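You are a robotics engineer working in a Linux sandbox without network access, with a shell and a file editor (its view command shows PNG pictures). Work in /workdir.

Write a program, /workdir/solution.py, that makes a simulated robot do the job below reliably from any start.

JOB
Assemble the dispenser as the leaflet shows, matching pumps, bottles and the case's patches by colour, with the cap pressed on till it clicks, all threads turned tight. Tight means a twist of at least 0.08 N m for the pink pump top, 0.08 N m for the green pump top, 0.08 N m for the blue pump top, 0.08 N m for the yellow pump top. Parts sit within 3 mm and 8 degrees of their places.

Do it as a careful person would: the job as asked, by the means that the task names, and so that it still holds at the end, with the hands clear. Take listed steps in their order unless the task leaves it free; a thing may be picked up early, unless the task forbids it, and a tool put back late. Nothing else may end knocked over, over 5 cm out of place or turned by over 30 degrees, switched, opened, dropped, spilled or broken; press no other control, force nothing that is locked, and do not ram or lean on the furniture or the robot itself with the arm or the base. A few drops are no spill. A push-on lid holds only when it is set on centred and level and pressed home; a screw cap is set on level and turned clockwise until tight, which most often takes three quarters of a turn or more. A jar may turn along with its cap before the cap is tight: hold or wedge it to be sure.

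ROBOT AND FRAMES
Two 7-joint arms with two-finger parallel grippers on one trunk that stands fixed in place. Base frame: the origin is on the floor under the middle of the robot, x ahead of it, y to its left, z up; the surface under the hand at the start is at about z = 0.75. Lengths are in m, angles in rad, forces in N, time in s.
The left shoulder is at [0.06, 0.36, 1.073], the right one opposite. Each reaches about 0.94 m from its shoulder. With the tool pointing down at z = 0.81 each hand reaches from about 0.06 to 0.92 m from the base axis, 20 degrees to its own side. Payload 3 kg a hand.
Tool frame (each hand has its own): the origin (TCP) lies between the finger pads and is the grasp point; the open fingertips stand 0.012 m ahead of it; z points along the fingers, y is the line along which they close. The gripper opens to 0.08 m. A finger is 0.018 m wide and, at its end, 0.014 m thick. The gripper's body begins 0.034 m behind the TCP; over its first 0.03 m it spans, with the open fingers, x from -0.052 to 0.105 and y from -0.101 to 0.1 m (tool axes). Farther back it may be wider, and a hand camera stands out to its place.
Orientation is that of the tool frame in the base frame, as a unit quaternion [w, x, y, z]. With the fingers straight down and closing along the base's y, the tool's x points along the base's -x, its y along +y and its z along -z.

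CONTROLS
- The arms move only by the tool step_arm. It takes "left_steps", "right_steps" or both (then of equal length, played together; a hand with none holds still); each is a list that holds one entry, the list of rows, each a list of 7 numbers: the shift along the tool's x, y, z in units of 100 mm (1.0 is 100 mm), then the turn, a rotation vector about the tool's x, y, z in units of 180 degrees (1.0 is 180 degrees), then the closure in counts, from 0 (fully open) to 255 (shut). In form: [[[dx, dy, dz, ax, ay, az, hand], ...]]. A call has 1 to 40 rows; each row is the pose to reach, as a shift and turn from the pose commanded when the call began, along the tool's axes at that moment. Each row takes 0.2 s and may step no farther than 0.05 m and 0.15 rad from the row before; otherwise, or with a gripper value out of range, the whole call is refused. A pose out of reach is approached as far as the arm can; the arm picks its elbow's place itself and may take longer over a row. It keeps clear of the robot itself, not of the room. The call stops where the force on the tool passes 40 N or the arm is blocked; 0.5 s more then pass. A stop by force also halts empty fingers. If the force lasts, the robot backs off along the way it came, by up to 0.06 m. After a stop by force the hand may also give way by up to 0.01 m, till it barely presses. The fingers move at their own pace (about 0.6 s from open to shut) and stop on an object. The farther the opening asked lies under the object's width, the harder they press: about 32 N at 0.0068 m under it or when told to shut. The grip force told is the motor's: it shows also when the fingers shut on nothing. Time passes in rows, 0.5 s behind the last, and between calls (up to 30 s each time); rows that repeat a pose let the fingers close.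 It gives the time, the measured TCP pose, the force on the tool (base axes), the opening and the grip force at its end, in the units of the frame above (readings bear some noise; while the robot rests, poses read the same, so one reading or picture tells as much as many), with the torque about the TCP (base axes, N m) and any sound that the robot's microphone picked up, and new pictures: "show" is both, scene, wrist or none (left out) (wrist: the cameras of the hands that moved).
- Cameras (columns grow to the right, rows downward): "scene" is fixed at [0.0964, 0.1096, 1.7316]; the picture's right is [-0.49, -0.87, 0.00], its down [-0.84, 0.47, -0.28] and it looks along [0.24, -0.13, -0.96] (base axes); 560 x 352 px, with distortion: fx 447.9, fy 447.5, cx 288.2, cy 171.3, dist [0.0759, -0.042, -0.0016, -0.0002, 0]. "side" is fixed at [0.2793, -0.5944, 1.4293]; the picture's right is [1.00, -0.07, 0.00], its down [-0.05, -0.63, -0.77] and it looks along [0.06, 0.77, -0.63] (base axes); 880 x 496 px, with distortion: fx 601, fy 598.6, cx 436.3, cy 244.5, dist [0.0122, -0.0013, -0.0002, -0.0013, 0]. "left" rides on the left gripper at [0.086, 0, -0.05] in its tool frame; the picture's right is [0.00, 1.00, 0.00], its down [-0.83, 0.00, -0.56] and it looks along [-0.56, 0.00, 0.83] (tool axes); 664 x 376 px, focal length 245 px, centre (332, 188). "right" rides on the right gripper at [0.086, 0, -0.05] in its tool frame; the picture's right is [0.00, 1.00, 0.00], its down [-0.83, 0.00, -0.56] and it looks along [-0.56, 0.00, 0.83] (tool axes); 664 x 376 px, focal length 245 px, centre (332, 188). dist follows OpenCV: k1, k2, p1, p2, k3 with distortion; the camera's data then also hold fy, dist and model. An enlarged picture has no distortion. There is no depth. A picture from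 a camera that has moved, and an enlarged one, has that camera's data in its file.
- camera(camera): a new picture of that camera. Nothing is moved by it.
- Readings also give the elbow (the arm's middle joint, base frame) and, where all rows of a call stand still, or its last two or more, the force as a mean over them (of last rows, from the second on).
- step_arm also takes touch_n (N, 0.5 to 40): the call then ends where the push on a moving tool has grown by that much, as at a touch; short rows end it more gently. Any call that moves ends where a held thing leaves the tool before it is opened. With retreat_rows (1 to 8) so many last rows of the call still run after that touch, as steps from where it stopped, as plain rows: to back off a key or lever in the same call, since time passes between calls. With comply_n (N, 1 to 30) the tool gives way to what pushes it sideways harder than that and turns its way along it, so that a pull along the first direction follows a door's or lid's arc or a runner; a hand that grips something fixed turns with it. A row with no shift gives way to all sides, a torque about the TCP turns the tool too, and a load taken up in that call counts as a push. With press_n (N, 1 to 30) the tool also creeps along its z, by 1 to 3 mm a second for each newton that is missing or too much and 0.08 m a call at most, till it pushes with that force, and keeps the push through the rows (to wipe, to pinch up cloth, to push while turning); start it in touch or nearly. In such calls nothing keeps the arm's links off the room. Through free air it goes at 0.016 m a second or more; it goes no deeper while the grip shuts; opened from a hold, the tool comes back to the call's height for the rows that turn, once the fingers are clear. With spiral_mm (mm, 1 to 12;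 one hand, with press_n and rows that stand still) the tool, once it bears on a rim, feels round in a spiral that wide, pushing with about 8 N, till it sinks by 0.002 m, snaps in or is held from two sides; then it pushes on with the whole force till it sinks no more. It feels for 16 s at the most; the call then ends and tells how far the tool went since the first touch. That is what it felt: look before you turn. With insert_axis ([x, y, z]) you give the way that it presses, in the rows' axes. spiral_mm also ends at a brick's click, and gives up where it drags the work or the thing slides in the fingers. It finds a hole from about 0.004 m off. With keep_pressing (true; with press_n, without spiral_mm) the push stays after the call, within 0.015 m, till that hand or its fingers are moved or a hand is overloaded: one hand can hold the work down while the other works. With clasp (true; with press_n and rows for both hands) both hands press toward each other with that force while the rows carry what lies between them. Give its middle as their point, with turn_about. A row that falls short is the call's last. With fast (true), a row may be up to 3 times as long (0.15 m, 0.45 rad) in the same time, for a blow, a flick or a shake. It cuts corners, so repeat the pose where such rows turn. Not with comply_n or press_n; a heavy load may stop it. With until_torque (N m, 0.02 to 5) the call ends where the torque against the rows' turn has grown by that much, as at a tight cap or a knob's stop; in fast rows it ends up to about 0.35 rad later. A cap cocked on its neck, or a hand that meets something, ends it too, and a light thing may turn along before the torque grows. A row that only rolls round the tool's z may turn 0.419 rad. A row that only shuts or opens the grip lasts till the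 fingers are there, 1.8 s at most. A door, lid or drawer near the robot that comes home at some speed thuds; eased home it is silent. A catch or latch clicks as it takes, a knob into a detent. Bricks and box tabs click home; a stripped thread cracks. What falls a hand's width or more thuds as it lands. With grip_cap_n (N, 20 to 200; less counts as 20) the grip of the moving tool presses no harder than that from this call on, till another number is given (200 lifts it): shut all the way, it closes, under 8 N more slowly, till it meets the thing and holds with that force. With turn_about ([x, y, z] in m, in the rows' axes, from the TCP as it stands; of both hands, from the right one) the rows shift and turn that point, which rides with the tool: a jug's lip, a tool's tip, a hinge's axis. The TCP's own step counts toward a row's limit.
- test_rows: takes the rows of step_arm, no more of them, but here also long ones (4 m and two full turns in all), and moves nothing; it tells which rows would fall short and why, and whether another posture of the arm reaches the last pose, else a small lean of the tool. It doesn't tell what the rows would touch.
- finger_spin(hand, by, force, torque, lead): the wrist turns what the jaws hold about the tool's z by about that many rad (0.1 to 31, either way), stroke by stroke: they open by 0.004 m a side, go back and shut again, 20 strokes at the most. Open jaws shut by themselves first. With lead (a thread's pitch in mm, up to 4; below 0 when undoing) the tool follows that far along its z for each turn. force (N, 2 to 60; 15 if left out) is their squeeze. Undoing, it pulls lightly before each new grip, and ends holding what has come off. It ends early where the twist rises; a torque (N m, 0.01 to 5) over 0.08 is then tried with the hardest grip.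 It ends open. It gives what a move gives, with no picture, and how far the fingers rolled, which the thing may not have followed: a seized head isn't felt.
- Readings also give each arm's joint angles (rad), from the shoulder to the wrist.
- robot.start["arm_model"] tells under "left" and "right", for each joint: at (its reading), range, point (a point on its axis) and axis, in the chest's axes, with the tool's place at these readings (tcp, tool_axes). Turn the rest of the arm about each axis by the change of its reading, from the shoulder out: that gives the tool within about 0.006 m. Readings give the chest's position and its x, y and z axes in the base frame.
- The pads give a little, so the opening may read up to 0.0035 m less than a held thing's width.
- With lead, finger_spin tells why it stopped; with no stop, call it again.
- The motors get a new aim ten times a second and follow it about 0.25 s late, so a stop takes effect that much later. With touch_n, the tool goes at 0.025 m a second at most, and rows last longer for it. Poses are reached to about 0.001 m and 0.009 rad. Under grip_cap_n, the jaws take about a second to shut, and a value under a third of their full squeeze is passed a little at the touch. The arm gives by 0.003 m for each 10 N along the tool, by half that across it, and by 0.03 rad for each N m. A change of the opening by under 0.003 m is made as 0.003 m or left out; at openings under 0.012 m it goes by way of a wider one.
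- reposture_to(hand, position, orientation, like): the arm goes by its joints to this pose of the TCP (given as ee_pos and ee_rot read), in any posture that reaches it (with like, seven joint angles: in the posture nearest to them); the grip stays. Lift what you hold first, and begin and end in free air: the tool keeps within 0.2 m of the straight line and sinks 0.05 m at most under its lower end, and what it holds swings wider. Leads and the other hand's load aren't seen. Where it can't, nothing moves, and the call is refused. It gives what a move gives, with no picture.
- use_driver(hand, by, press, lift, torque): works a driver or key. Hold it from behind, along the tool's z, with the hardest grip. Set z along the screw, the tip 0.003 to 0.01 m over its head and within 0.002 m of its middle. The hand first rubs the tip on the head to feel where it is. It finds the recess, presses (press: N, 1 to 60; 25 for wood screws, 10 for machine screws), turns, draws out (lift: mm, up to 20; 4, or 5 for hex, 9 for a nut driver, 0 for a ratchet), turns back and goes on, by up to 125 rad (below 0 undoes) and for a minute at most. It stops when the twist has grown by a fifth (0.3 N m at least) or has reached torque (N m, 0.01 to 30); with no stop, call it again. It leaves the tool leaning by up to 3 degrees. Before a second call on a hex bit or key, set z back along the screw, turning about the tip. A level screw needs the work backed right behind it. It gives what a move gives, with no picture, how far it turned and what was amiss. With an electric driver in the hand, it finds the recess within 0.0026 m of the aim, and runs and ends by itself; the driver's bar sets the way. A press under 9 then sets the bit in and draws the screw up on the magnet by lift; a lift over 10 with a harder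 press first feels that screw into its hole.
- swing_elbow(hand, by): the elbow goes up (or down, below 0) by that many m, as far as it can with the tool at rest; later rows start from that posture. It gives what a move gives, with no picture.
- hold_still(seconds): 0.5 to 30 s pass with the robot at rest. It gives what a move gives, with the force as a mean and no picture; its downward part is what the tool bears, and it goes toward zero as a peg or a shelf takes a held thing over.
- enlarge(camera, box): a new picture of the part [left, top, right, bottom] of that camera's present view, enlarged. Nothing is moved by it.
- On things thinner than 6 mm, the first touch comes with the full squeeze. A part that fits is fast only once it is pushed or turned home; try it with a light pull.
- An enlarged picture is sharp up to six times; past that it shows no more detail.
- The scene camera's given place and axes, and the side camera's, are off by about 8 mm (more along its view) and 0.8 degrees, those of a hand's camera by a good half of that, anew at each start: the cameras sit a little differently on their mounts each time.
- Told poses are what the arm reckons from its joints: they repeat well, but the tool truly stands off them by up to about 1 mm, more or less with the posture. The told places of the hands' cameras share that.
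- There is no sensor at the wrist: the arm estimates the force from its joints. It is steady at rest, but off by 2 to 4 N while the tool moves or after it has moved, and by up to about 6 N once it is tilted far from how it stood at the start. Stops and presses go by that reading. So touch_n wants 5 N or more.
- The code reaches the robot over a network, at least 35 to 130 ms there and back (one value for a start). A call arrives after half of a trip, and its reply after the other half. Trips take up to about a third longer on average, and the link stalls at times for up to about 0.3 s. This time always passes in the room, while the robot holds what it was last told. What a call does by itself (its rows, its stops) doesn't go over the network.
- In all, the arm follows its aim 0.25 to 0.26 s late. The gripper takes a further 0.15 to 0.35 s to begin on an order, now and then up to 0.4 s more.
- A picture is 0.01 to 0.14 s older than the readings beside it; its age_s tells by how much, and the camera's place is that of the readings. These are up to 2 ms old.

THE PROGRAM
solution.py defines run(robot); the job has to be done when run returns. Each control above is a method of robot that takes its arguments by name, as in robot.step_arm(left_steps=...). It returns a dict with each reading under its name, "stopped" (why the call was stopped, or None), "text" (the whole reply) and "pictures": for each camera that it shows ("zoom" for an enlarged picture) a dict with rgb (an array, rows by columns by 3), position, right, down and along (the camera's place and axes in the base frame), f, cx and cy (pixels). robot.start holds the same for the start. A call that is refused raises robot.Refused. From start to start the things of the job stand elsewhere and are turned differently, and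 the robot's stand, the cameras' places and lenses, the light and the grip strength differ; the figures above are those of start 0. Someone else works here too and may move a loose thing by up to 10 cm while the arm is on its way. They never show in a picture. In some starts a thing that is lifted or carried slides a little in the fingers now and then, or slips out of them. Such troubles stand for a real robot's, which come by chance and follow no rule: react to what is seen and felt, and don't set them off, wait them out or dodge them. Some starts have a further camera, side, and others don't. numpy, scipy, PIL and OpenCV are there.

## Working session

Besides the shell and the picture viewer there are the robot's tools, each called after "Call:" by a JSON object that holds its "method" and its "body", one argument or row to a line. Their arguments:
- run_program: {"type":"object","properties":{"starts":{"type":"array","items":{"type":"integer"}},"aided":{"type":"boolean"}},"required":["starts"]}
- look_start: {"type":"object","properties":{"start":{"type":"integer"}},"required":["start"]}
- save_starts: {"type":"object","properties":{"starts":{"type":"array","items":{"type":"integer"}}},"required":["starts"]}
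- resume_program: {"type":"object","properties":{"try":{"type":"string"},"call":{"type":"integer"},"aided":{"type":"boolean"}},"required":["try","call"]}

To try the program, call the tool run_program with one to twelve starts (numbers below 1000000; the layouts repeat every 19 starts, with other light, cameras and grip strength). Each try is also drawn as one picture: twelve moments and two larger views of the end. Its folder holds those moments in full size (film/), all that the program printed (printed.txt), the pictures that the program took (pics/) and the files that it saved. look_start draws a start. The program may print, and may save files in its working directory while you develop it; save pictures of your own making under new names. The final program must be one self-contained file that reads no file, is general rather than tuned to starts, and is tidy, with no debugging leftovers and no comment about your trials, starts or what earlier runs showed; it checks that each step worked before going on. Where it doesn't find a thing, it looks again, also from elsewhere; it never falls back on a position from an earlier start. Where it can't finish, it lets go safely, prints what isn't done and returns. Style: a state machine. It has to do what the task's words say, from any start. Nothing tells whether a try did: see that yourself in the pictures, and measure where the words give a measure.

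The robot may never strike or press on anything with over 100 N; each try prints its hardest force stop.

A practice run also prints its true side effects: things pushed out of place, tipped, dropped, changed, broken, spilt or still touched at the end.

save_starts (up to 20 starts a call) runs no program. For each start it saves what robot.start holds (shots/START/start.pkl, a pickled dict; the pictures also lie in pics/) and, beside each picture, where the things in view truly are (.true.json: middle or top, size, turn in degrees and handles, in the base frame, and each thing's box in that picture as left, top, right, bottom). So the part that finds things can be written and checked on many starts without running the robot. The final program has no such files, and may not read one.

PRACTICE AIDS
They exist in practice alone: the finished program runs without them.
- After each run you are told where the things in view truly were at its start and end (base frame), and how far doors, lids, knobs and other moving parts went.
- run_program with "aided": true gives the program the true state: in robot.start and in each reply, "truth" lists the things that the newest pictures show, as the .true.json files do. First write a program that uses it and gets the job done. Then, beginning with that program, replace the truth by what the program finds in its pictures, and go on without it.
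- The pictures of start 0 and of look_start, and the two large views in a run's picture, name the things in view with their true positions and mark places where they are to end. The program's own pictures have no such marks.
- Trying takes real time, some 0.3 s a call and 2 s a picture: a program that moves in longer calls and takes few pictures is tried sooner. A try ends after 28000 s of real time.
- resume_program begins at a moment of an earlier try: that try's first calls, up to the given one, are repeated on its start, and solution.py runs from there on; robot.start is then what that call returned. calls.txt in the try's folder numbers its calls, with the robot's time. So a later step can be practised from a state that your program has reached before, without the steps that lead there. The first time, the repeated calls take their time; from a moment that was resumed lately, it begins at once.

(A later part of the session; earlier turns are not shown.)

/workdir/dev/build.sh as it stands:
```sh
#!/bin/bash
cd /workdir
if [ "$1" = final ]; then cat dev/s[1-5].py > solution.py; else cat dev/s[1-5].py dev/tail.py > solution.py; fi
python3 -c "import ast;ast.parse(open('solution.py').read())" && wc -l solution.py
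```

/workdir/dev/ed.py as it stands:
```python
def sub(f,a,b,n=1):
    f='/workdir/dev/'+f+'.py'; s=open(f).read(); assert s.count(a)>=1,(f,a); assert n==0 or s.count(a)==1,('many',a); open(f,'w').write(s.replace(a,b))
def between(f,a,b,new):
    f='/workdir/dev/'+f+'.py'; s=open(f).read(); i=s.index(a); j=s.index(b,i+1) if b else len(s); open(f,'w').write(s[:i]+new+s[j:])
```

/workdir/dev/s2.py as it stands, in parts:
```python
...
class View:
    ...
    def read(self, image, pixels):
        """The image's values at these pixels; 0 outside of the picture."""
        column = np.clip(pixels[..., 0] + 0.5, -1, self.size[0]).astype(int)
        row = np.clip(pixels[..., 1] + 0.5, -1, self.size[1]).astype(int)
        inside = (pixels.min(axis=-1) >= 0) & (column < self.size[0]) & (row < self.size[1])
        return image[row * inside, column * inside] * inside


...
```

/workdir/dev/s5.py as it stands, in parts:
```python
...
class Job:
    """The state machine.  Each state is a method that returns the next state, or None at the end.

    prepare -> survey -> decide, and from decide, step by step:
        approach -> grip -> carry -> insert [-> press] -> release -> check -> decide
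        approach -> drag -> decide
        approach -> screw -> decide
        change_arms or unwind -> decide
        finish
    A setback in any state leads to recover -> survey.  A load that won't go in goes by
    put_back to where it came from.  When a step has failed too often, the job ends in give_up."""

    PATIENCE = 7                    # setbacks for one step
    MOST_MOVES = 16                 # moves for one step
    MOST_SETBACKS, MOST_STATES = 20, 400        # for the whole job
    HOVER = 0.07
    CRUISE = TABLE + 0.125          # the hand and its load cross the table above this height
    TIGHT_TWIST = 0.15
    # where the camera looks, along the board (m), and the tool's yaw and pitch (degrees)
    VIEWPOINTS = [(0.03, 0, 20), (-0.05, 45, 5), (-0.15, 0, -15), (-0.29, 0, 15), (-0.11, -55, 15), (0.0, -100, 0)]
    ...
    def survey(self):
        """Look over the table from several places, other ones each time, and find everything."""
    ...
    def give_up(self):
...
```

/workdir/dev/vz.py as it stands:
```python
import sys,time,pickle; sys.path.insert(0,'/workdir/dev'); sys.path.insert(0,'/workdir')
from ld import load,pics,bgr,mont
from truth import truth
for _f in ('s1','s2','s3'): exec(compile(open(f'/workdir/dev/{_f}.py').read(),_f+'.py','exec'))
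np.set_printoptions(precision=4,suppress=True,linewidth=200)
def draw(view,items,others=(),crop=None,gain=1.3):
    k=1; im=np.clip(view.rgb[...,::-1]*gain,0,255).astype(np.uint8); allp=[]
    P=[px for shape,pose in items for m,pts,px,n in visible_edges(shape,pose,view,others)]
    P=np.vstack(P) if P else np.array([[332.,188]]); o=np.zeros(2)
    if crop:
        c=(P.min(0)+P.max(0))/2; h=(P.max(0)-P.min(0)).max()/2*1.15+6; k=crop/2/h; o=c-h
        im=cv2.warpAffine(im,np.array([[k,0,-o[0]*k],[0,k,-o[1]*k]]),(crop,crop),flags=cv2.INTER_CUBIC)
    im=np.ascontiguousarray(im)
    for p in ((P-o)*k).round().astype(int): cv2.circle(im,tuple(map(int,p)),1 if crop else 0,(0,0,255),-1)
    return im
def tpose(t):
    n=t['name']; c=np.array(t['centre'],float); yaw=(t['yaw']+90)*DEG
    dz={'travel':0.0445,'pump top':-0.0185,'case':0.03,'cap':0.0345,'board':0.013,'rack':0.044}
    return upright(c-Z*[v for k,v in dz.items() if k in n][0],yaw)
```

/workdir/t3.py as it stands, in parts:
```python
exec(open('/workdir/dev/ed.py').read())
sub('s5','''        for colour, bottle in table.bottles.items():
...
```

```bash
cd /workdir; cat dev/s4.py
```

```text
# ---------------------------------------------------------------------------- the arms

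class Setback(Exception):
    """A step did not work out."""


class Arm:
    """One arm with its hand and camera."""

    OPEN = 0.08
    UPPER_ARM, FOREARM, FOREARM_DIP = 0.3266, 0.3928, 12.1 * DEG
    HAND_LENGTH, HAND_OFFSET = 0.207, 0.088         # from the wrist to the tool, along and across it
    ROLL_RANGE = 2.68                               # either way from the middle of the last joint's range

    def __init__(self, robot, name):
        self.robot, self.name, self.lens = robot, name, Lens()
        side = 1 if name == "left" else -1
        self.shoulder = np.array([0.06, 0.36 * side, 1.073])
        self.roll_middle = -45 * DEG * side
        self.rest = Pose([0.36, 0.36 * side, 1.42], pointing_down())
        self.ready = Pose([0.45, 0.15 * side, 1.18], pointing_down())
        self.reading, self.correction, self.asked_opening, self.heard = robot.start, Pose(), self.OPEN, []

    def call(self, control, **arguments):
        reply = getattr(self.robot, control)(**arguments)
        if self.name + "_ee_pos" in reply:
            self.reading = reply
        if reply.get("heard"):
            self.heard.append(str(reply["heard"]))
        return reply

    @property
    def told(self):
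        w, x, y, z = self.reading[self.name + "_ee_rot"]
        return Pose(self.reading[self.name + "_ee_pos"], Rotation.from_quat([x, y, z, w]).as_matrix())

    @property
    def pose(self):
        """The tool's pose, in agreement with the camera's place in the latest picture."""
        return self.told @ self.correction

    @property
    def opening(self):
        return self.reading[self.name + "_grip_width"]

    def yaw(self, pose):
        """The tool's yaw, counted on through the wrist's range."""
        middle = heading(pose.pos - self.shoulder) + self.roll_middle
        return middle + wrap(heading(pose.rot[:, 1]) - 90 * DEG - middle)

    def posture(self, pose):
        """With the elbow up and the tool at that pose: the wrist's place, and the angles
        by which the tool points off the forearm's line, inward and aside."""
        forearm = outward = unit((pose.pos - self.shoulder) * [1, 1, 0])
        for _ in range(4):
            offset = forearm + 0.7 * outward
            offset = unit(offset - (offset @ pose.axis) * pose.axis)
            wrist = pose.pos - self.HAND_LENGTH * pose.axis - self.HAND_OFFSET * offset
            out = wrist - self.shoulder
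            reach, outward = np.linalg.norm(out), unit(out * [1, 1, 0])
            cosine = (self.FOREARM ** 2 + reach ** 2 - self.UPPER_ARM ** 2) / (2 * self.FOREARM * reach)
            slope = np.arcsin(out[2] / reach) - np.arccos(np.clip(cosine, -1, 1)) - self.FOREARM_DIP
            forearm = outward * np.cos(slope) + Z * np.sin(slope)
        inward = wrap(slope - np.arctan2(pose.axis[2], pose.axis @ outward))
        return wrist, inward, np.arcsin(pose.axis[1] * outward[0] - pose.axis[0] * outward[1])

    def bulk(self, pose):
        """Points on the hand's body and under the wrist, with the tool at that pose."""
        return np.vstack([pose.apply(HAND_POINTS), self.posture(pose)[0] + block((-60, 0, 60), (-60, 0, 60), [-60])])

    def strain(self, pose):
        """A cost for how awkward the tool's pose is; infinite where it is out of reach."""
        if pose.axis[2] > -np.cos(54 * DEG) or abs(pose.rot[2, 1]) > 0.4:
            return np.inf
        wrist, inward, aside = self.posture(pose)
        reach, span = np.linalg.norm(wrist - self.shoulder), np.linalg.norm((wrist - self.shoulder)[:2])
        yaw = self.yaw(pose)
        roll = abs(yaw - heading(pose.pos - self.shoulder) - self.roll_middle)
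        if span < 0.21 or reach > 0.716 or inward < -0.6 or roll > self.ROLL_RANGE:
            return np.inf
        return (40 * max(0, reach - 0.67) + 25 * max(0, 0.28 - span) + 3 * max(0, 0.2 - inward)
                + 0.8 * abs(aside) + 0.1 * abs(yaw) + max(0, roll - 2.3))

    def path(self, start, end, step=0.04, angle=0.13):
        """Poses on the straight way to the end, turning the way round that the wrist can."""
        first, last = self.yaw(start), self.yaw(end)
        lean = turn(-Z * first) @ start.rot
        bend = turn_vector(turn(-Z * last) @ end.rot @ lean.T)
        count = np.ceil(max(np.linalg.norm(end.pos - start.pos) / step,
                            (abs(last - first) + np.linalg.norm(bend)) / angle, 1e-6))
        return [Pose(start.pos + (end.pos - start.pos) * t,
                     turn(Z * (first + (last - first) * t)) @ turn(bend * t) @ lean)
                for t in np.arange(1, count + 1) / count]

    def rows(self, poses):
        """The poses as rows; their turns count on past half a turn."""
        here, rows, last = self.pose.inverse(), [], np.zeros(3)
        for local in (here @ pose for pose in poses):
            short = turn_vector(local.rot)
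            last = min(short, short - 2 * np.pi * unit(short), key=lambda way: np.linalg.norm(way - last))
            rows.append([*map(float, local.pos * 10), *map(float, last / np.pi), self.closure])
        return rows

    def play(self, rows, **options):
        return self.call("step_arm", **{self.name + "_steps": [rows]}, **options)["stopped"]

    def follow(self, poses, **options):
        """Go through the poses, one row each, as far as the arm can.  Returns what stopped it, or None."""
        while poses:
            rows = list(itertools.takewhile(lambda row: np.linalg.norm(row[3:6]) < 0.9, self.rows(poses[:40])))
            if not rows or np.linalg.norm(rows[0][:3]) > 0.5 or np.linalg.norm(rows[0][3:6]) > 0.15 / np.pi:
                break
            stopped = self.play(rows, **options)
            if stopped:
                return stopped
            poses = poses[len(rows):]
        return None

    def go(self, *targets, step=0.04, tolerance=8 * MM):
        """Move in straight lines through free air, pausing at each target."""
        poses = []
        for start, end in zip((self.pose, *targets), targets):
            poses += self.path(start, end, step) + [end]
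        stopped = self.follow(poses)
        if stopped:
            raise Setback(f"the {self.name} arm was stopped: {stopped}")
        if np.linalg.norm(self.pose.apply(Z * 0.05) - targets[-1].apply(Z * 0.05)) > tolerance:
            raise Setback(f"the {self.name} arm fell short")

    def settle(self, target, tolerance):
        """Go to the target and correct what remains across the table, as far as the arm can."""
        self.go(target, step=0.02)
        for _ in range(3):
            miss = self.pose.pos - target.pos
            if np.linalg.norm(miss[:2]) < tolerance:
                break
            self.go(target.shifted(0.3 * miss))

    def feel(self, target, force=6, step=4 * MM):
        """Move slowly till the target or a touch."""
        return self.follow(self.path(self.pose, target, step), touch_n=force)

    def lower(self, target, slack):
        """Feel the way to the target; a first touch may be a false one.  Did it get that near?"""
        for force in (6, 8):
            self.feel(target, force)
            if self.pose.pos[2] - target.pos[2] < slack:
                return True
        return False

    def reaches(self, *targets):
        """Would the arm get through these poses, from where it is?"""
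        poses = []
        for start, end in zip((self.pose, *targets), targets):
            poses += self.path(start, end, 0.4, 0.8)
        reply = self.call("test_rows", **{self.name + "_steps": [self.rows(poses[:40])]})
        return not reply.get(self.name + " hand would fall short")

    @property
    def wound_up(self):
        """Has the upper arm drifted far round its own axis?"""
        return abs(self.reading[self.name + "_joint angles"][2]) > 1.1

    def unwind(self):
        """Go to the ready pose, in the posture that the arm had at first.  Begin high over everything."""
        x, y, z, w = map(float, Rotation.from_matrix(self.ready.rot).as_quat())
        stopped = self.call("reposture_to", hand=self.name, position=self.ready.pos.tolist(), orientation=[w, x, y, z],
                            like=self.robot.start[self.name + "_joint angles"])["stopped"]
        if stopped:
            raise Setback(f"the {self.name} arm was stopped: {stopped}")

    @property
    def closure(self):
        return int(np.clip(round(255 * (1 - self.asked_opening / self.OPEN)), 0, 255))

    def open_to(self, opening):
        self.asked_opening = opening
        self.play([[0, 0, 0, 0, 0, 0, self.closure]])

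    def look(self, points=None, share=1.0):
        """A picture of that share of the camera's field or, given points, of the part that shows them."""
        middle = PICTURE_SIZE / 2
        if points is not None:
            local = (self.pose @ CAMERA @ self.lens.error).inverse().apply(points)
            pixels = np.clip(local[:, :2] / np.maximum(local[:, 2:], MM) * FOCAL + middle, 0, PICTURE_SIZE)
            low, high = pixels.min(axis=0) - 10, pixels.max(axis=0) + 10
            middle, share = (low + high) / 2, max(((high - low) / PICTURE_SIZE).max(), 0.2)
        if share > 0.9:
            picture = self.call("camera", camera=self.name)["pictures"][self.name]
        else:
            half = PICTURE_SIZE / 2 * share
            middle = np.clip(middle, half, PICTURE_SIZE - half)
            box = [int(round(value)) for value in (*(middle - half), *(middle + half))]
            picture = self.call("enlarge", camera=self.name, box=box)["pictures"]["zoom"]
        view = View(picture, self.lens, self.opening)
        self.correction = self.told.inverse() @ view.tool
        return view

    @staticmethod
    def viewpoint(point, yaw, pitch, height):
        """The tool's pose, at that height, from which the camera looks straight at the point."""
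        rot = pointing_down(yaw * DEG, pitch * DEG)
        along, offset = rot @ CAMERA.axis, rot @ CAMERA.pos
        return Pose(point + along * (height + offset[2] - point[2]) / along[2] - offset, rot)


# ---------------------------------------------------------------------- grasps and goals

Grasp = namedtuple("Grasp", "cost tool width opening")      # tool: its pose in the thing's frame


def grasp_at(height, yaw, pitch, width, opening, cost=0.0, aside=0.0):
    """A grasp on the thing's axis, or that far aside of it toward the camera; in mm and degrees."""
    place = Z * height - turn(Z * yaw * DEG) @ X * aside
    return Grasp(cost + abs(pitch) / 30, Pose(place * MM, pointing_down(yaw * DEG, pitch * DEG)),
                 width * MM, opening * MM)


def release_opening(grasp):
    """The least opening for letting go.  A nozzle that points at a finger needs more, or it is hooked."""
    nozzle = grasp.width < 20 * MM and abs(grasp.tool.rot[0, 1]) > 0.8
    return min(round(grasp.width + (15 if nozzle else 8) * MM, 3), Arm.OPEN)


def finger_reach(pitch):
    """How far the fingertips' corners reach under the grasp point, in mm."""
    return 11 * np.cos(pitch * DEG) + 9 * np.sin(abs(pitch) * DEG)


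def collar_grasps(collar_height):
    """Grasps on the collar of an upright pump whose lower edge is at that height."""
    askew = {15: 0.6, 30: 0.3, 60: 0.3, 75: 0.6} if collar_height else {}      # a bottle's side would glare
    return [grasp_at(collar_height / MM + 3.2 + finger_reach(pitch), yaw, pitch, 19, 36,
                     abs(aside) / 10 + askew.get(yaw % 90, 0) + max(0, pitch - 20) / 15, aside)
            for yaw in range(0, 360, 15) for pitch in (0, 15, 30, 45, 52, -15, -30, -38, -45)
            for aside in ((0, 5, -5) if collar_height and abs(pitch) < 20 else (0,))]


def body_grasps(pitches):
    return [grasp_at(68, yaw, pitch, 22.6, opening, cost) for yaw in range(0, 360, 90)
            for pitch in pitches for opening, cost in ((40, 0), (31, 0.3))]


def neck_grasps():
    return [grasp_at(92.5, yaw, 0, 14.4, 28, 1.0) for yaw in range(0, 360, 15)]


def screwing_grasp(yaw):
    return grasp_at(PUMP_LOOSE / MM + 14, yaw, 0, 19, 34)


def cap_grasps():
    return [grasp_at(54, yaw, pitch, 57.8, opening, cost + abs(pitch) / 8) for yaw in range(0, 360, 90)
            for pitch in (0, 12, -12) for opening, cost in ((80, 0), (70, 0.5))]


def raising_grasps(height, width, opening):
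    """Slanting grasps on a lying thing, with which the hand can also hold it upright."""
    return [grasp_at(height, 0, -pitch, width, opening, aside=max(0, finger_reach(90 - pitch) + 3.5 - width / 2))
            for pitch in (40, 45, 49, 53)]


def shifting_grasps(heights, width, opening):
    """Grasps from above on a lying or leaning thing, with which it can be laid down flat."""
    grasps = []
    for height, side, slant, higher in itertools.product(heights, (1, -1), range(-44, 45, 11), (0, 2.5)):
        aside = side * (max(0, finger_reach(slant) + 3.5 - width / 2) + higher)
        grasp = grasp_at(height, 90 - 90 * side, side * (slant - 90), width, opening, aside=aside)
        grasps.append(grasp._replace(cost=3 + abs(slant) / 12 + higher))
    return grasps


def rolled(grasps):
    """These grasps on a round thing, also from a little to either side."""
    return [grasp._replace(cost=grasp.cost + abs(roll) / 10, tool=upright((0, 0, 0), roll * DEG) @ grasp.tool)
            for grasp in grasps for roll in (0, 10, -10, 20, -20)]


def dragging_grasps(heights, thickness):
    """Shut fingertips, or their lower edge, set on top of a lying thing."""
    grasps = []
    for height, yaw, pitch in itertools.product(heights, range(0, 360, 15), (0, 10, -10, 20, -20, 30, 38, 45)):
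        rot = lying(0).T @ pointing_down(yaw * DEG, pitch * DEG)
        tip = np.array([-9 * np.sign(pitch), 0, 11.5])
        grasps.append(Grasp(abs(pitch) / 15, Pose(([-thickness / 2, 0, height] - rot @ tip) * MM, rot), 0.0, 0.0))
    return grasps


class Goal:
    """A place for a thing, in a host's frame or, with no host, in the base frame.

    looks: the heights above the place at which the hand stops to look and correct.
    slack: how far short of the place the thing may stop and still count as in."""

    def __init__(self, place, host=None, looks=(20 * MM,), slack=25 * MM, cost=0.0):
        self.place, self.host, self.looks, self.slack, self.cost = place, host, looks, slack, cost

    @property
    def pose(self):
        if self.host is None:
            return self.place
        pose = self.host.pose @ self.place
        return upright(pose.pos, pose.yaw)

    @property
    def mouth(self):
        """Points round the part of the host that takes the thing."""
        points = self.host.points
        return points[np.linalg.norm((points - self.pose.pos)[:, :2], axis=1) < 0.075]


def socket_goal(board, place, cost=0.0):
    return Goal(place, board, (42 * MM,), 6 * MM, cost)


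def cheapest(choices, count):
    return sorted((choice for choice in choices if choice[0] < np.inf), key=lambda choice: choice[0])[:count]


def worst_cost(choices, count):
    """What a further choice has to beat to get among the cheapest that many."""
    return choices[-1][0] if len(choices) == count else np.inf


class Planner:
    """Chooses a grasp and a goal for a thing, such that the hand is clear and the arm at ease."""

    FINGER_COSTS = (np.inf, 1.5, 0.5, 0.1, 0)       # by the number of margins kept
    HAND_COSTS = (np.inf, np.inf, 2.5, 0.7, 0)

    def __init__(self, table, thing):
        self.thing, self.relief = thing, Relief(table, without=thing)

    def cost(self, arm, tool, opening):
        cost = self.FINGER_COSTS[self.relief.level(tool.apply(finger_points(opening)))]
        if cost < np.inf:
            cost += arm.strain(tool)
        if cost < np.inf:
            cost += self.HAND_COSTS[self.relief.level(arm.bulk(tool))]
        return cost

    def least_cost(self, arm, grasps, pose):
        """The cost of the best of these grasps on the thing at that pose."""
        least = np.inf
        for grasp in grasps:
            if grasp.cost < least:
                least = min(least, grasp.cost + self.cost(arm, pose @ grasp.tool, grasp.opening))
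        return least

    def goal_cost(self, arm, grasp, goal):
        tool = goal.pose @ grasp.tool
        cost = goal.cost + self.cost(arm, tool, release_opening(grasp))
        if cost < np.inf and goal.host is not None:
            eye, mouth = tool.apply(CAMERA.pos) + Z * goal.looks[-1], goal.pose.pos + Z * goal.looks[-1]
            cost += 1.0 * (self.relief.lift(eye + (mouth - eye) * np.linspace(0, 0.8, 15)[:, None], 0) > 0)
        return cost

    def choices(self, arm, grasps, goals):
        """The ten best (cost, grasp, goal), the best first, with several grasps among them."""
        picks = [(grasp.cost + (0 if self.thing.held else self.cost(arm, self.thing.pose @ grasp.tool, grasp.opening)),
                  grasp) for grasp in grasps]
        picks = cheapest(picks, len(picks))
        goals = [goal for goal in goals if goal.cost < np.inf]
        best = []
        for cost, grasp in picks:
            if not goals or cost + min(goal.cost for goal in goals) >= worst_cost(best, 10):
                break
            bounds = [cost + goal.cost + arm.strain(goal.pose @ grasp.tool) for goal in goals]
            own, most = [], max(2, 10 // len(picks))
            for bound, goal in sorted(zip(bounds, goals), key=lambda pair: pair[0]):
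                if bound >= min(worst_cost(own, most), worst_cost(best, 10)):
                    break
                own = cheapest(own + [(cost + self.goal_cost(arm, grasp, goal), grasp, goal)], most)
            best = cheapest(best + own, 10)
        return best
```

```bash
cd /workdir; export OMP_NUM_THREADS=1 OPENBLAS_NUM_THREADS=1; ls runs | grep 009; (FRESH=1 python3 dev/plan.py 2 7 > o1.txt 2>&1 &) ; FRESH=1 python3 dev/plan.py 5 > o2.txt 2>&1; sleep 45; cat o1.txt o2.txt
```

```text
009_start1
009_start12
009_start14
009_start17
009_start18
009_start2
009_start4
009_start5
009_start6
009_start7
009_start8
009_start9
dz 0.7 then 0.2
start 5 cpu 95 board 0.4, rack 2.0, case 0.9, yellow bottle 0.9, blue bottle 0.8, pink bottle 0.9, green bottle 1.0, yellow pump 1.1, blue pump 1.1, pink pump 1.6, green pump 1.7, cap 0.5
   move the yellow pump                 grasp [ 0.  0. 14.] open 36 yaw -114 lean 0 -> yaw 64 lean 0 yellow bottle cost 0.0 0.7 1.3 cpu 0.2
   move the yellow bottle to the case   grasp [ 0.  0. 94.] open 36 yaw -12 lean 15 -> yaw -14 lean 15 case cost 0.5 0.1 0.1 cpu 0.2
   move the blue pump                   grasp [ 0.  0. 14.] open 36 yaw -129 lean 0 -> yaw 51 lean 0 blue bottle cost 0.0 0.7 0.8 cpu 0.2
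   move the blue bottle to the case     grasp [ 0.  0. 92.] open 36 yaw -100 lean 0 -> yaw -104 lean 0 case cost 0.0 0.4 1.3 cpu 0.3
   move the pink pump                   grasp [ 0.  0. 14.] open 36 yaw -129 lean 0 -> yaw 50 lean 0 pink bottle cost 0.0 0.7 1.1 cpu 0.3
   move the pink bottle to the case     grasp [ 0.  0. 92.] open 36 yaw -11 lean 0 -> yaw -14 lean 0 case cost 0.0 0.5 0.5 cpu 0.4
   move the green bottle                grasp [-3.  0. 66.] open 38 yaw 61 lean 0 -> yaw 45 lean 0 [0.3306 0.564  0.7614] cost 3.0 0.8 7.2 cpu 0.4
   move the green bottle                grasp [-6.  0. 66.] open 38 yaw 45 lean 50 -> yaw -101 lean 40 board cost 1.3 1.3 2.7 cpu 0.1
   move the green pump                  grasp [ 0.  0. 14.] open 36 yaw -144 lean 0 -> yaw 35 lean 0 green bottle cost 0.0 0.8 1.1 cpu 0.2
   move the green bottle to the case    grasp [-4. -4. 92.] open 36 yaw 34 lean 0 -> yaw 31 lean 0 case cost 0.5 0.7 1.6 cpu 0.4
   move the cap to the case             grasp [ 0.  0. 54.] open 80 yaw -10 lean 12 -> yaw -14 lean 12 case cost 1.9 1.4 0.2 cpu 0.1
```

```bash
cd /workdir; cat dev/tail.py; cat o1.txt
```

```text
# ======================= DEV TAIL (not part of the final program) =======================
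import pickle, time, os
np.set_printoptions(precision=4, suppress=True, linewidth=200)
class _Rec:
    def __init__(s, robot):
        s._r = robot; s.Refused = robot.Refused; s.start = robot.start; s.truth = {}; s.n = 0; s.t = 0
        s.live = getattr(robot, 'replay', False) is not True; s.note('start', {}, robot.start)
    def dump(s, x):
        if s.live:
            with open('log.pkl', 'ab') as f: pickle.dump(x, f)
    def note(s, name, kw, r):
        for t in r.get('truth') or []: s.truth[t['name']] = t
        s.t = r.get('time_s', s.t); s.last = r
        if r.get('heard') and s.n: print('      HEARD', r['heard'], 'call', s.n)
        e = dict(r); e['pictures'] = {k: {a: b for a, b in v.items() if a != 'rgb'} for k, v in r.get('pictures', {}).items()}
        s.dump((name, kw, e))
    def __getattr__(s, name):
        def call(**kw):
            s.n += 1
            if s.live and time.time() - _D['t0'] > 3300: raise SystemError('WATCHDOG')
            try: r = getattr(s._r, name)(**kw)
            except s.Refused as x:
                s.dump((name, kw, str(x))); raise
            s.note(name, kw, r); return r
        return call
_D = {}
def _err(thing, pose):
    rec = _D['rec']; n = thing.name
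    key = {'board': 'bottle board', 'rack': 'pump rack', 'case': 'dispenser case', 'cap': 'dispenser cap'}.get(n) or n.replace('bottle', 'travel bottle').replace('pump', 'pump top')
    t = rec.truth.get(key)
    if pose is None: return 'none'
    s = '%s y%.0f t%.1f' % (pose.pos.round(4), pose.yaw / DEG, pose.tilt / DEG)
    if t is None: return s
    dz = {'bottle': 0.0445, 'pump': -0.0185, 'case': 0.03, 'cap': 0.0345, 'board': 0.013, 'rack': 0.044}[n.split()[-1]]
    e = (pose.apply(Z * dz) - t['centre']) / MM
    per = 360 if n.split()[-1] in ('pump', 'case', 'board', 'rack') else 90
    return s + ' ERR %s yaw %.0f tilt %s' % (e.round(1), wrap(pose.yaw / DEG - t['yaw'] - 90, per), t.get('tilt'))
def _wrap(cls, name, after):
    f = getattr(cls, name)
    @functools.wraps(f)
    def g(*a, **k):
        r = f(*a, **k); after(r, *a, **k); return r
    setattr(cls, name, g)
def _state(name):
    f = getattr(Job, name)
    def g(job):
        rec = _D['rec']
        print('[%d t=%.0f r=%.0f] %s: %s' % (rec.n, rec.t, time.time() - _D['t0'], name, job.step), flush=True)
        if name in ('approach',) or (name == 'carry' and job.thing.held):
            g_ = job.grasp; a = job.arm
            if name == 'approach': p = job.grasp_pose(0); print('    grasp', g_.tool.pos, 'yaw %.0f lean %.0f w %.3f' % (a.yaw(p) / DEG, 180 - p.tilt / DEG, g_.width))
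            else: p = job.tool_at(0); print('    goal', job.goal.pose.pos, 'yaw %.0f lean %.0f w %.4f' % (a.yaw(p) / DEG, 180 - p.tilt / DEG, a.opening))
        r = f(job)
        if name == 'survey':
            for t in job.table.all_things(): print('    ', t.name, _err(t, t.pose))
        return r
    setattr(Job, name, g)
for _n in ('prepare survey decide unwind change_arms approach drag grip carry insert press release check screw recover put_back let_go give_up finish').split():
    if hasattr(Job, _n): _state(_n)
_fit = fit
def fit(shape, guess, views, spread, others=(), pivot=None, axes=None):
    r = _fit(shape, guess, views, spread, others, pivot, axes); _D['q'] = r[1]
    _D['qq'] = _D.get('qq', [])[-1:] + [round(r[1], 2)]
    if 'hook' in _D: _D['hook'](shape, guess, views, spread, others, r, pivot, axes)
    return r
def _m(r, table, thing, guess, views, *a, **k):
    if len(views) <= 3: print('    measure', thing.name, 'q %.2f' % r[1], 'moved', ((r[0].pos - guess.pos) / MM).round(1), _err(thing, r[0]))
_wrap(Table, 'measure', _m)
_wrap(Job, 'sight_load', lambda r, job, *a: print('    load q', *_D['qq'], 'in hand', (job.thing.place.pos / MM).round(1), _err(job.thing, job.thing.pose)))
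_wrap(Arm, 'settle', lambda r, arm, target, *a: print('    settle miss', ((arm.pose.pos - target.pos) / MM).round(1)))
_wrap(Arm, 'feel', lambda r, arm, target, *a, **k: print('    feel', bool(r), 'left', ((arm.pose.pos - target.pos) / MM).round(1), arm.reading[arm.name + '_wrist_force']))
_wrap(Arm, 'reaches', lambda r, *a: r or print('    not reachable', str(_D['rec'].last.get(a[0].name + ' hand would fall short'))[:200]))
_wrap(Arm, 'call', lambda r, arm, control, **k: control == 'finger_spin' and print('    spin', r['stopped'], r.get('fingers rolled'), r.get('strokes'), arm.pose.pos))
DROP = dict(most=9, pump=1, cap=1)
_in_case = Job.in_case; _skipped = set(); _decide = Job.decide
Job.in_case = lambda job, colour: _in_case(job, colour) or colour in _skipped
def _skipping_decide(job):
    if DROP and not job.load and job.thing is not None and job.setbacks[job.step] >= 4:
        print('SKIP', job.step)
        if job.thing.colour is None: return job.give_up
        _skipped.add(job.thing.colour); job.step = 'skip'
    if _skipped and job.clicked: return job.give_up
    return _decide(job)
Job.decide = _skipping_decide
_play = Arm.play
def _dropping_play(arm, rows, **options):
    d = _D.get('drop')
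    if not d or options or len(rows) < 5 or not _D['rec'].live: return _play(arm, rows, **options)
    _D['drop'] = None; k = max(1, int(d * (len(rows) - 1))); c = max(0, int(255 * (1 - (arm.opening + 0.012) / 0.08)))
    print('DROP', _D['job'].thing.name, 'row', k, 'of', len(rows))
    _play(arm, rows[:k] + [r[:6] + [c] for r in (rows + rows[-1:] * 3)[k:k + 4]][:40 - k]); _play(arm, [[0] * 6 + [255]] * 2)
    return 'the held thing left the tool'
Arm.play = _dropping_play
_travel = Job.travel
def _dropping_travel(job, target):
    _D['job'] = job; rng = _D['rng']; kind = job.thing.name.split()[-1] if not job.table.is_dispenser(job.thing) else 'dispenser'
    if job.load and _D['drops'] < DROP.get('most', 0) and rng.random() < DROP.get(kind, 0) and job.setbacks[job.step] == 0:
        _D['drop'] = rng.uniform(0.15, 1); _D['drops'] += 1
    try: _travel(job, target)
    finally: _D['drop'] = None
Job.travel = _dropping_travel
_run = run
_print = print; _brief = []
def print(*a, **k):
    line = ' '.join(map(str, a))
    if not _D['rec'].live: return _print(line)
    with open('trace.txt', 'a') as f: f.write(line + '\n')
    if not line.startswith(('[', '  ')) or 'HEARD' in line: _print('[%d]' % _D['rec'].n, line[:150])
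def run(robot):
    _D['t0'] = time.time(); _D['rec'] = _Rec(robot); _D['drops'] = 0
    _D['rng'] = np.random.default_rng(int(robot.start['pictures']['scene'].get('rgb', Z).sum()))
    _run(_D['rec'])
    if _D['rec'].live:
        print('END calls %d t=%.0f r=%.0f' % (_D['rec'].n, _D['rec'].t, time.time() - _D['t0']))
```

```bash
cd /workdir; cat > e.py <<'EOF'
exec(open('/workdir/dev/ed.py').read())
sub('s5','''    A setback in any state leads to recover -> survey.  A load that won't go in goes by
    put_back to where it came from.  When a step has failed too often, the job ends in give_up."""''','''    A setback in any state leads to recover -> survey.  A load that won't go in goes by
    put_back to where it came from.  Where the hand has no room at a thing, a neighbour is
    moved aside.  When a step has failed too often, the job ends in give_up."""''')
sub('tail','DROP = dict(most=9, pump=1, cap=1)','DROP = dict(most=2, bottle=0.6, dispenser=0.35)')
EOF
python3 e.py; dev/build.sh; cat o1.txt
```

```text
2197 solution.py
dz -1.2 then -0.3
start 2 cpu 86 board ?, rack 2.0, case 0.6, yellow bottle 0.7, blue bottle 0.7, pink bottle 0.8, green bottle 0.8, yellow pump 1.5, blue pump 1.1, pink pump 1.4, green pump 2.2, cap 1.3
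   move the blue bottle                 grasp [ 0.  0. 68.] open 40 yaw 27 lean 0 -> yaw -98 lean 0 board cost 0.0 0.0 1.0 cpu 0.1
   move the yellow pump                 grasp [ 0.  0. 14.] open 36 yaw -114 lean 0 -> yaw 52 lean 0 yellow bottle cost 0.0 0.7 0.7 cpu 0.1
   move the yellow bottle to the case   grasp [ 0.  0. 92.] open 36 yaw -54 lean 0 -> yaw -18 lean 0 case cost 0.0 0.1 0.0 cpu 0.2
   move the blue pump                   grasp [ 0.  0. 14.] open 36 yaw 36 lean 0 -> yaw -67 lean 0 blue bottle cost 0.0 0.6 0.8 cpu 0.2
   move the blue bottle to the case     grasp [ 0.  0. 92.] open 36 yaw -8 lean 0 -> yaw -63 lean 0 case cost 0.0 0.1 1.2 cpu 0.3
   move the pink pump                   grasp [ 0.  0. 14.] open 36 yaw 21 lean 0 -> yaw -82 lean 0 pink bottle cost 0.0 0.5 0.8 cpu 0.2
   move the pink bottle to the case     grasp [-5.  1. 92.] open 36 yaw 67 lean 0 -> yaw 12 lean 0 case cost 1.1 0.3 0.1 cpu 0.4
   move the green bottle                grasp [-23.   0.  12.] open 0 yaw -8 lean 0 -> yaw -8 lean 0 [0.4902 0.3063 0.7614] cost 0.0 0.8 5.6 cpu 2.1
   move the green bottle                grasp [-3.  0. 12.] open 38 yaw -23 lean 0 -> yaw 0 lean 0 [0.4    0.4159 0.7614] cost 3.0 0.5 7.8 cpu 0.4
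   move the green bottle                grasp [-6.  0. 66.] open 38 yaw 0 lean 41 -> yaw -98 lean 49 board cost 1.6 0.6 2.2 cpu 0.1
   move the green pump                  grasp [ 0.  0. 14.] open 36 yaw 6 lean 0 -> yaw -97 lean 0 green bottle cost 0.0 0.5 0.8 cpu 0.2
   move the green bottle to the case    grasp [-4. -4. 92.] open 36 yaw -53 lean 0 -> yaw -108 lean 0 case cost 0.5 0.1 1.7 cpu 0.4
   move the cap to the case             grasp [ 0.  0. 54.] open 80 yaw 8 lean 0 -> yaw 27 lean 0 case cost 0.0 1.3 0.1 cpu 0.1
dz 0.1 then 0.0
start 7 cpu 77 board 0.4, rack 0.6, case 0.0, yellow bottle 1.0, blue bottle 0.5, pink bottle 1.0, green bottle 0.8, yellow pump 1.4, blue pump 1.2, pink pump 1.3, green pump 0.8, cap 0.8
   move the yellow bottle               grasp [ 0.  0. 68.] open 40 yaw -29 lean 0 -> yaw -83 lean 0 board cost 0.0 0.2 1.7 cpu 0.2
   move the yellow pump                 grasp [ 0.  0. 14.] open 36 yaw 21 lean 0 -> yaw -142 lean 0 yellow bottle cost 0.0 0.5 1.0 cpu 0.2
   move the yellow bottle to the case   grasp [ 0.  0. 92.] open 36 yaw -38 lean 0 -> yaw -52 lean 0 case cost 0.0 0.3 0.1 cpu 0.3
   move the blue pump                   grasp [ 0.  0. 14.] open 36 yaw 21 lean 0 -> yaw -142 lean 0 blue bottle cost 0.0 0.5 0.8 cpu 0.2
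   move the blue bottle to the case     grasp [ 0.  0. 92.] open 36 yaw -83 lean 0 -> yaw -97 lean 0 case cost 0.0 0.1 1.3 cpu 0.4
   move the pink pump                   grasp [ 0.  0. 14.] open 36 yaw 21 lean 0 -> yaw -142 lean 0 pink bottle cost 0.0 0.5 0.8 cpu 0.2
   move the pink bottle to the case     grasp [ 0.  0. 92.] open 36 yaw 7 lean 0 -> yaw -7 lean 0 case cost 0.0 0.0 0.5 cpu 0.3
   move the green pump                  grasp [ 0.  0. 16.] open 36 yaw -219 lean 15 -> yaw -23 lean 15 green bottle cost 0.5 1.0 0.6 cpu 0.2
   move the green bottle to the case    grasp [-4. -4. 92.] open 36 yaw 51 lean 0 -> yaw 38 lean 0 case cost 0.5 1.0 1.6 cpu 0.4
   move the cap to the case             grasp [ 0.  0. 54.] open 80 yaw -29 lean 9 -> yaw -7 lean 12 case cost 1.9 1.7 0.2 cpu 0.1
```

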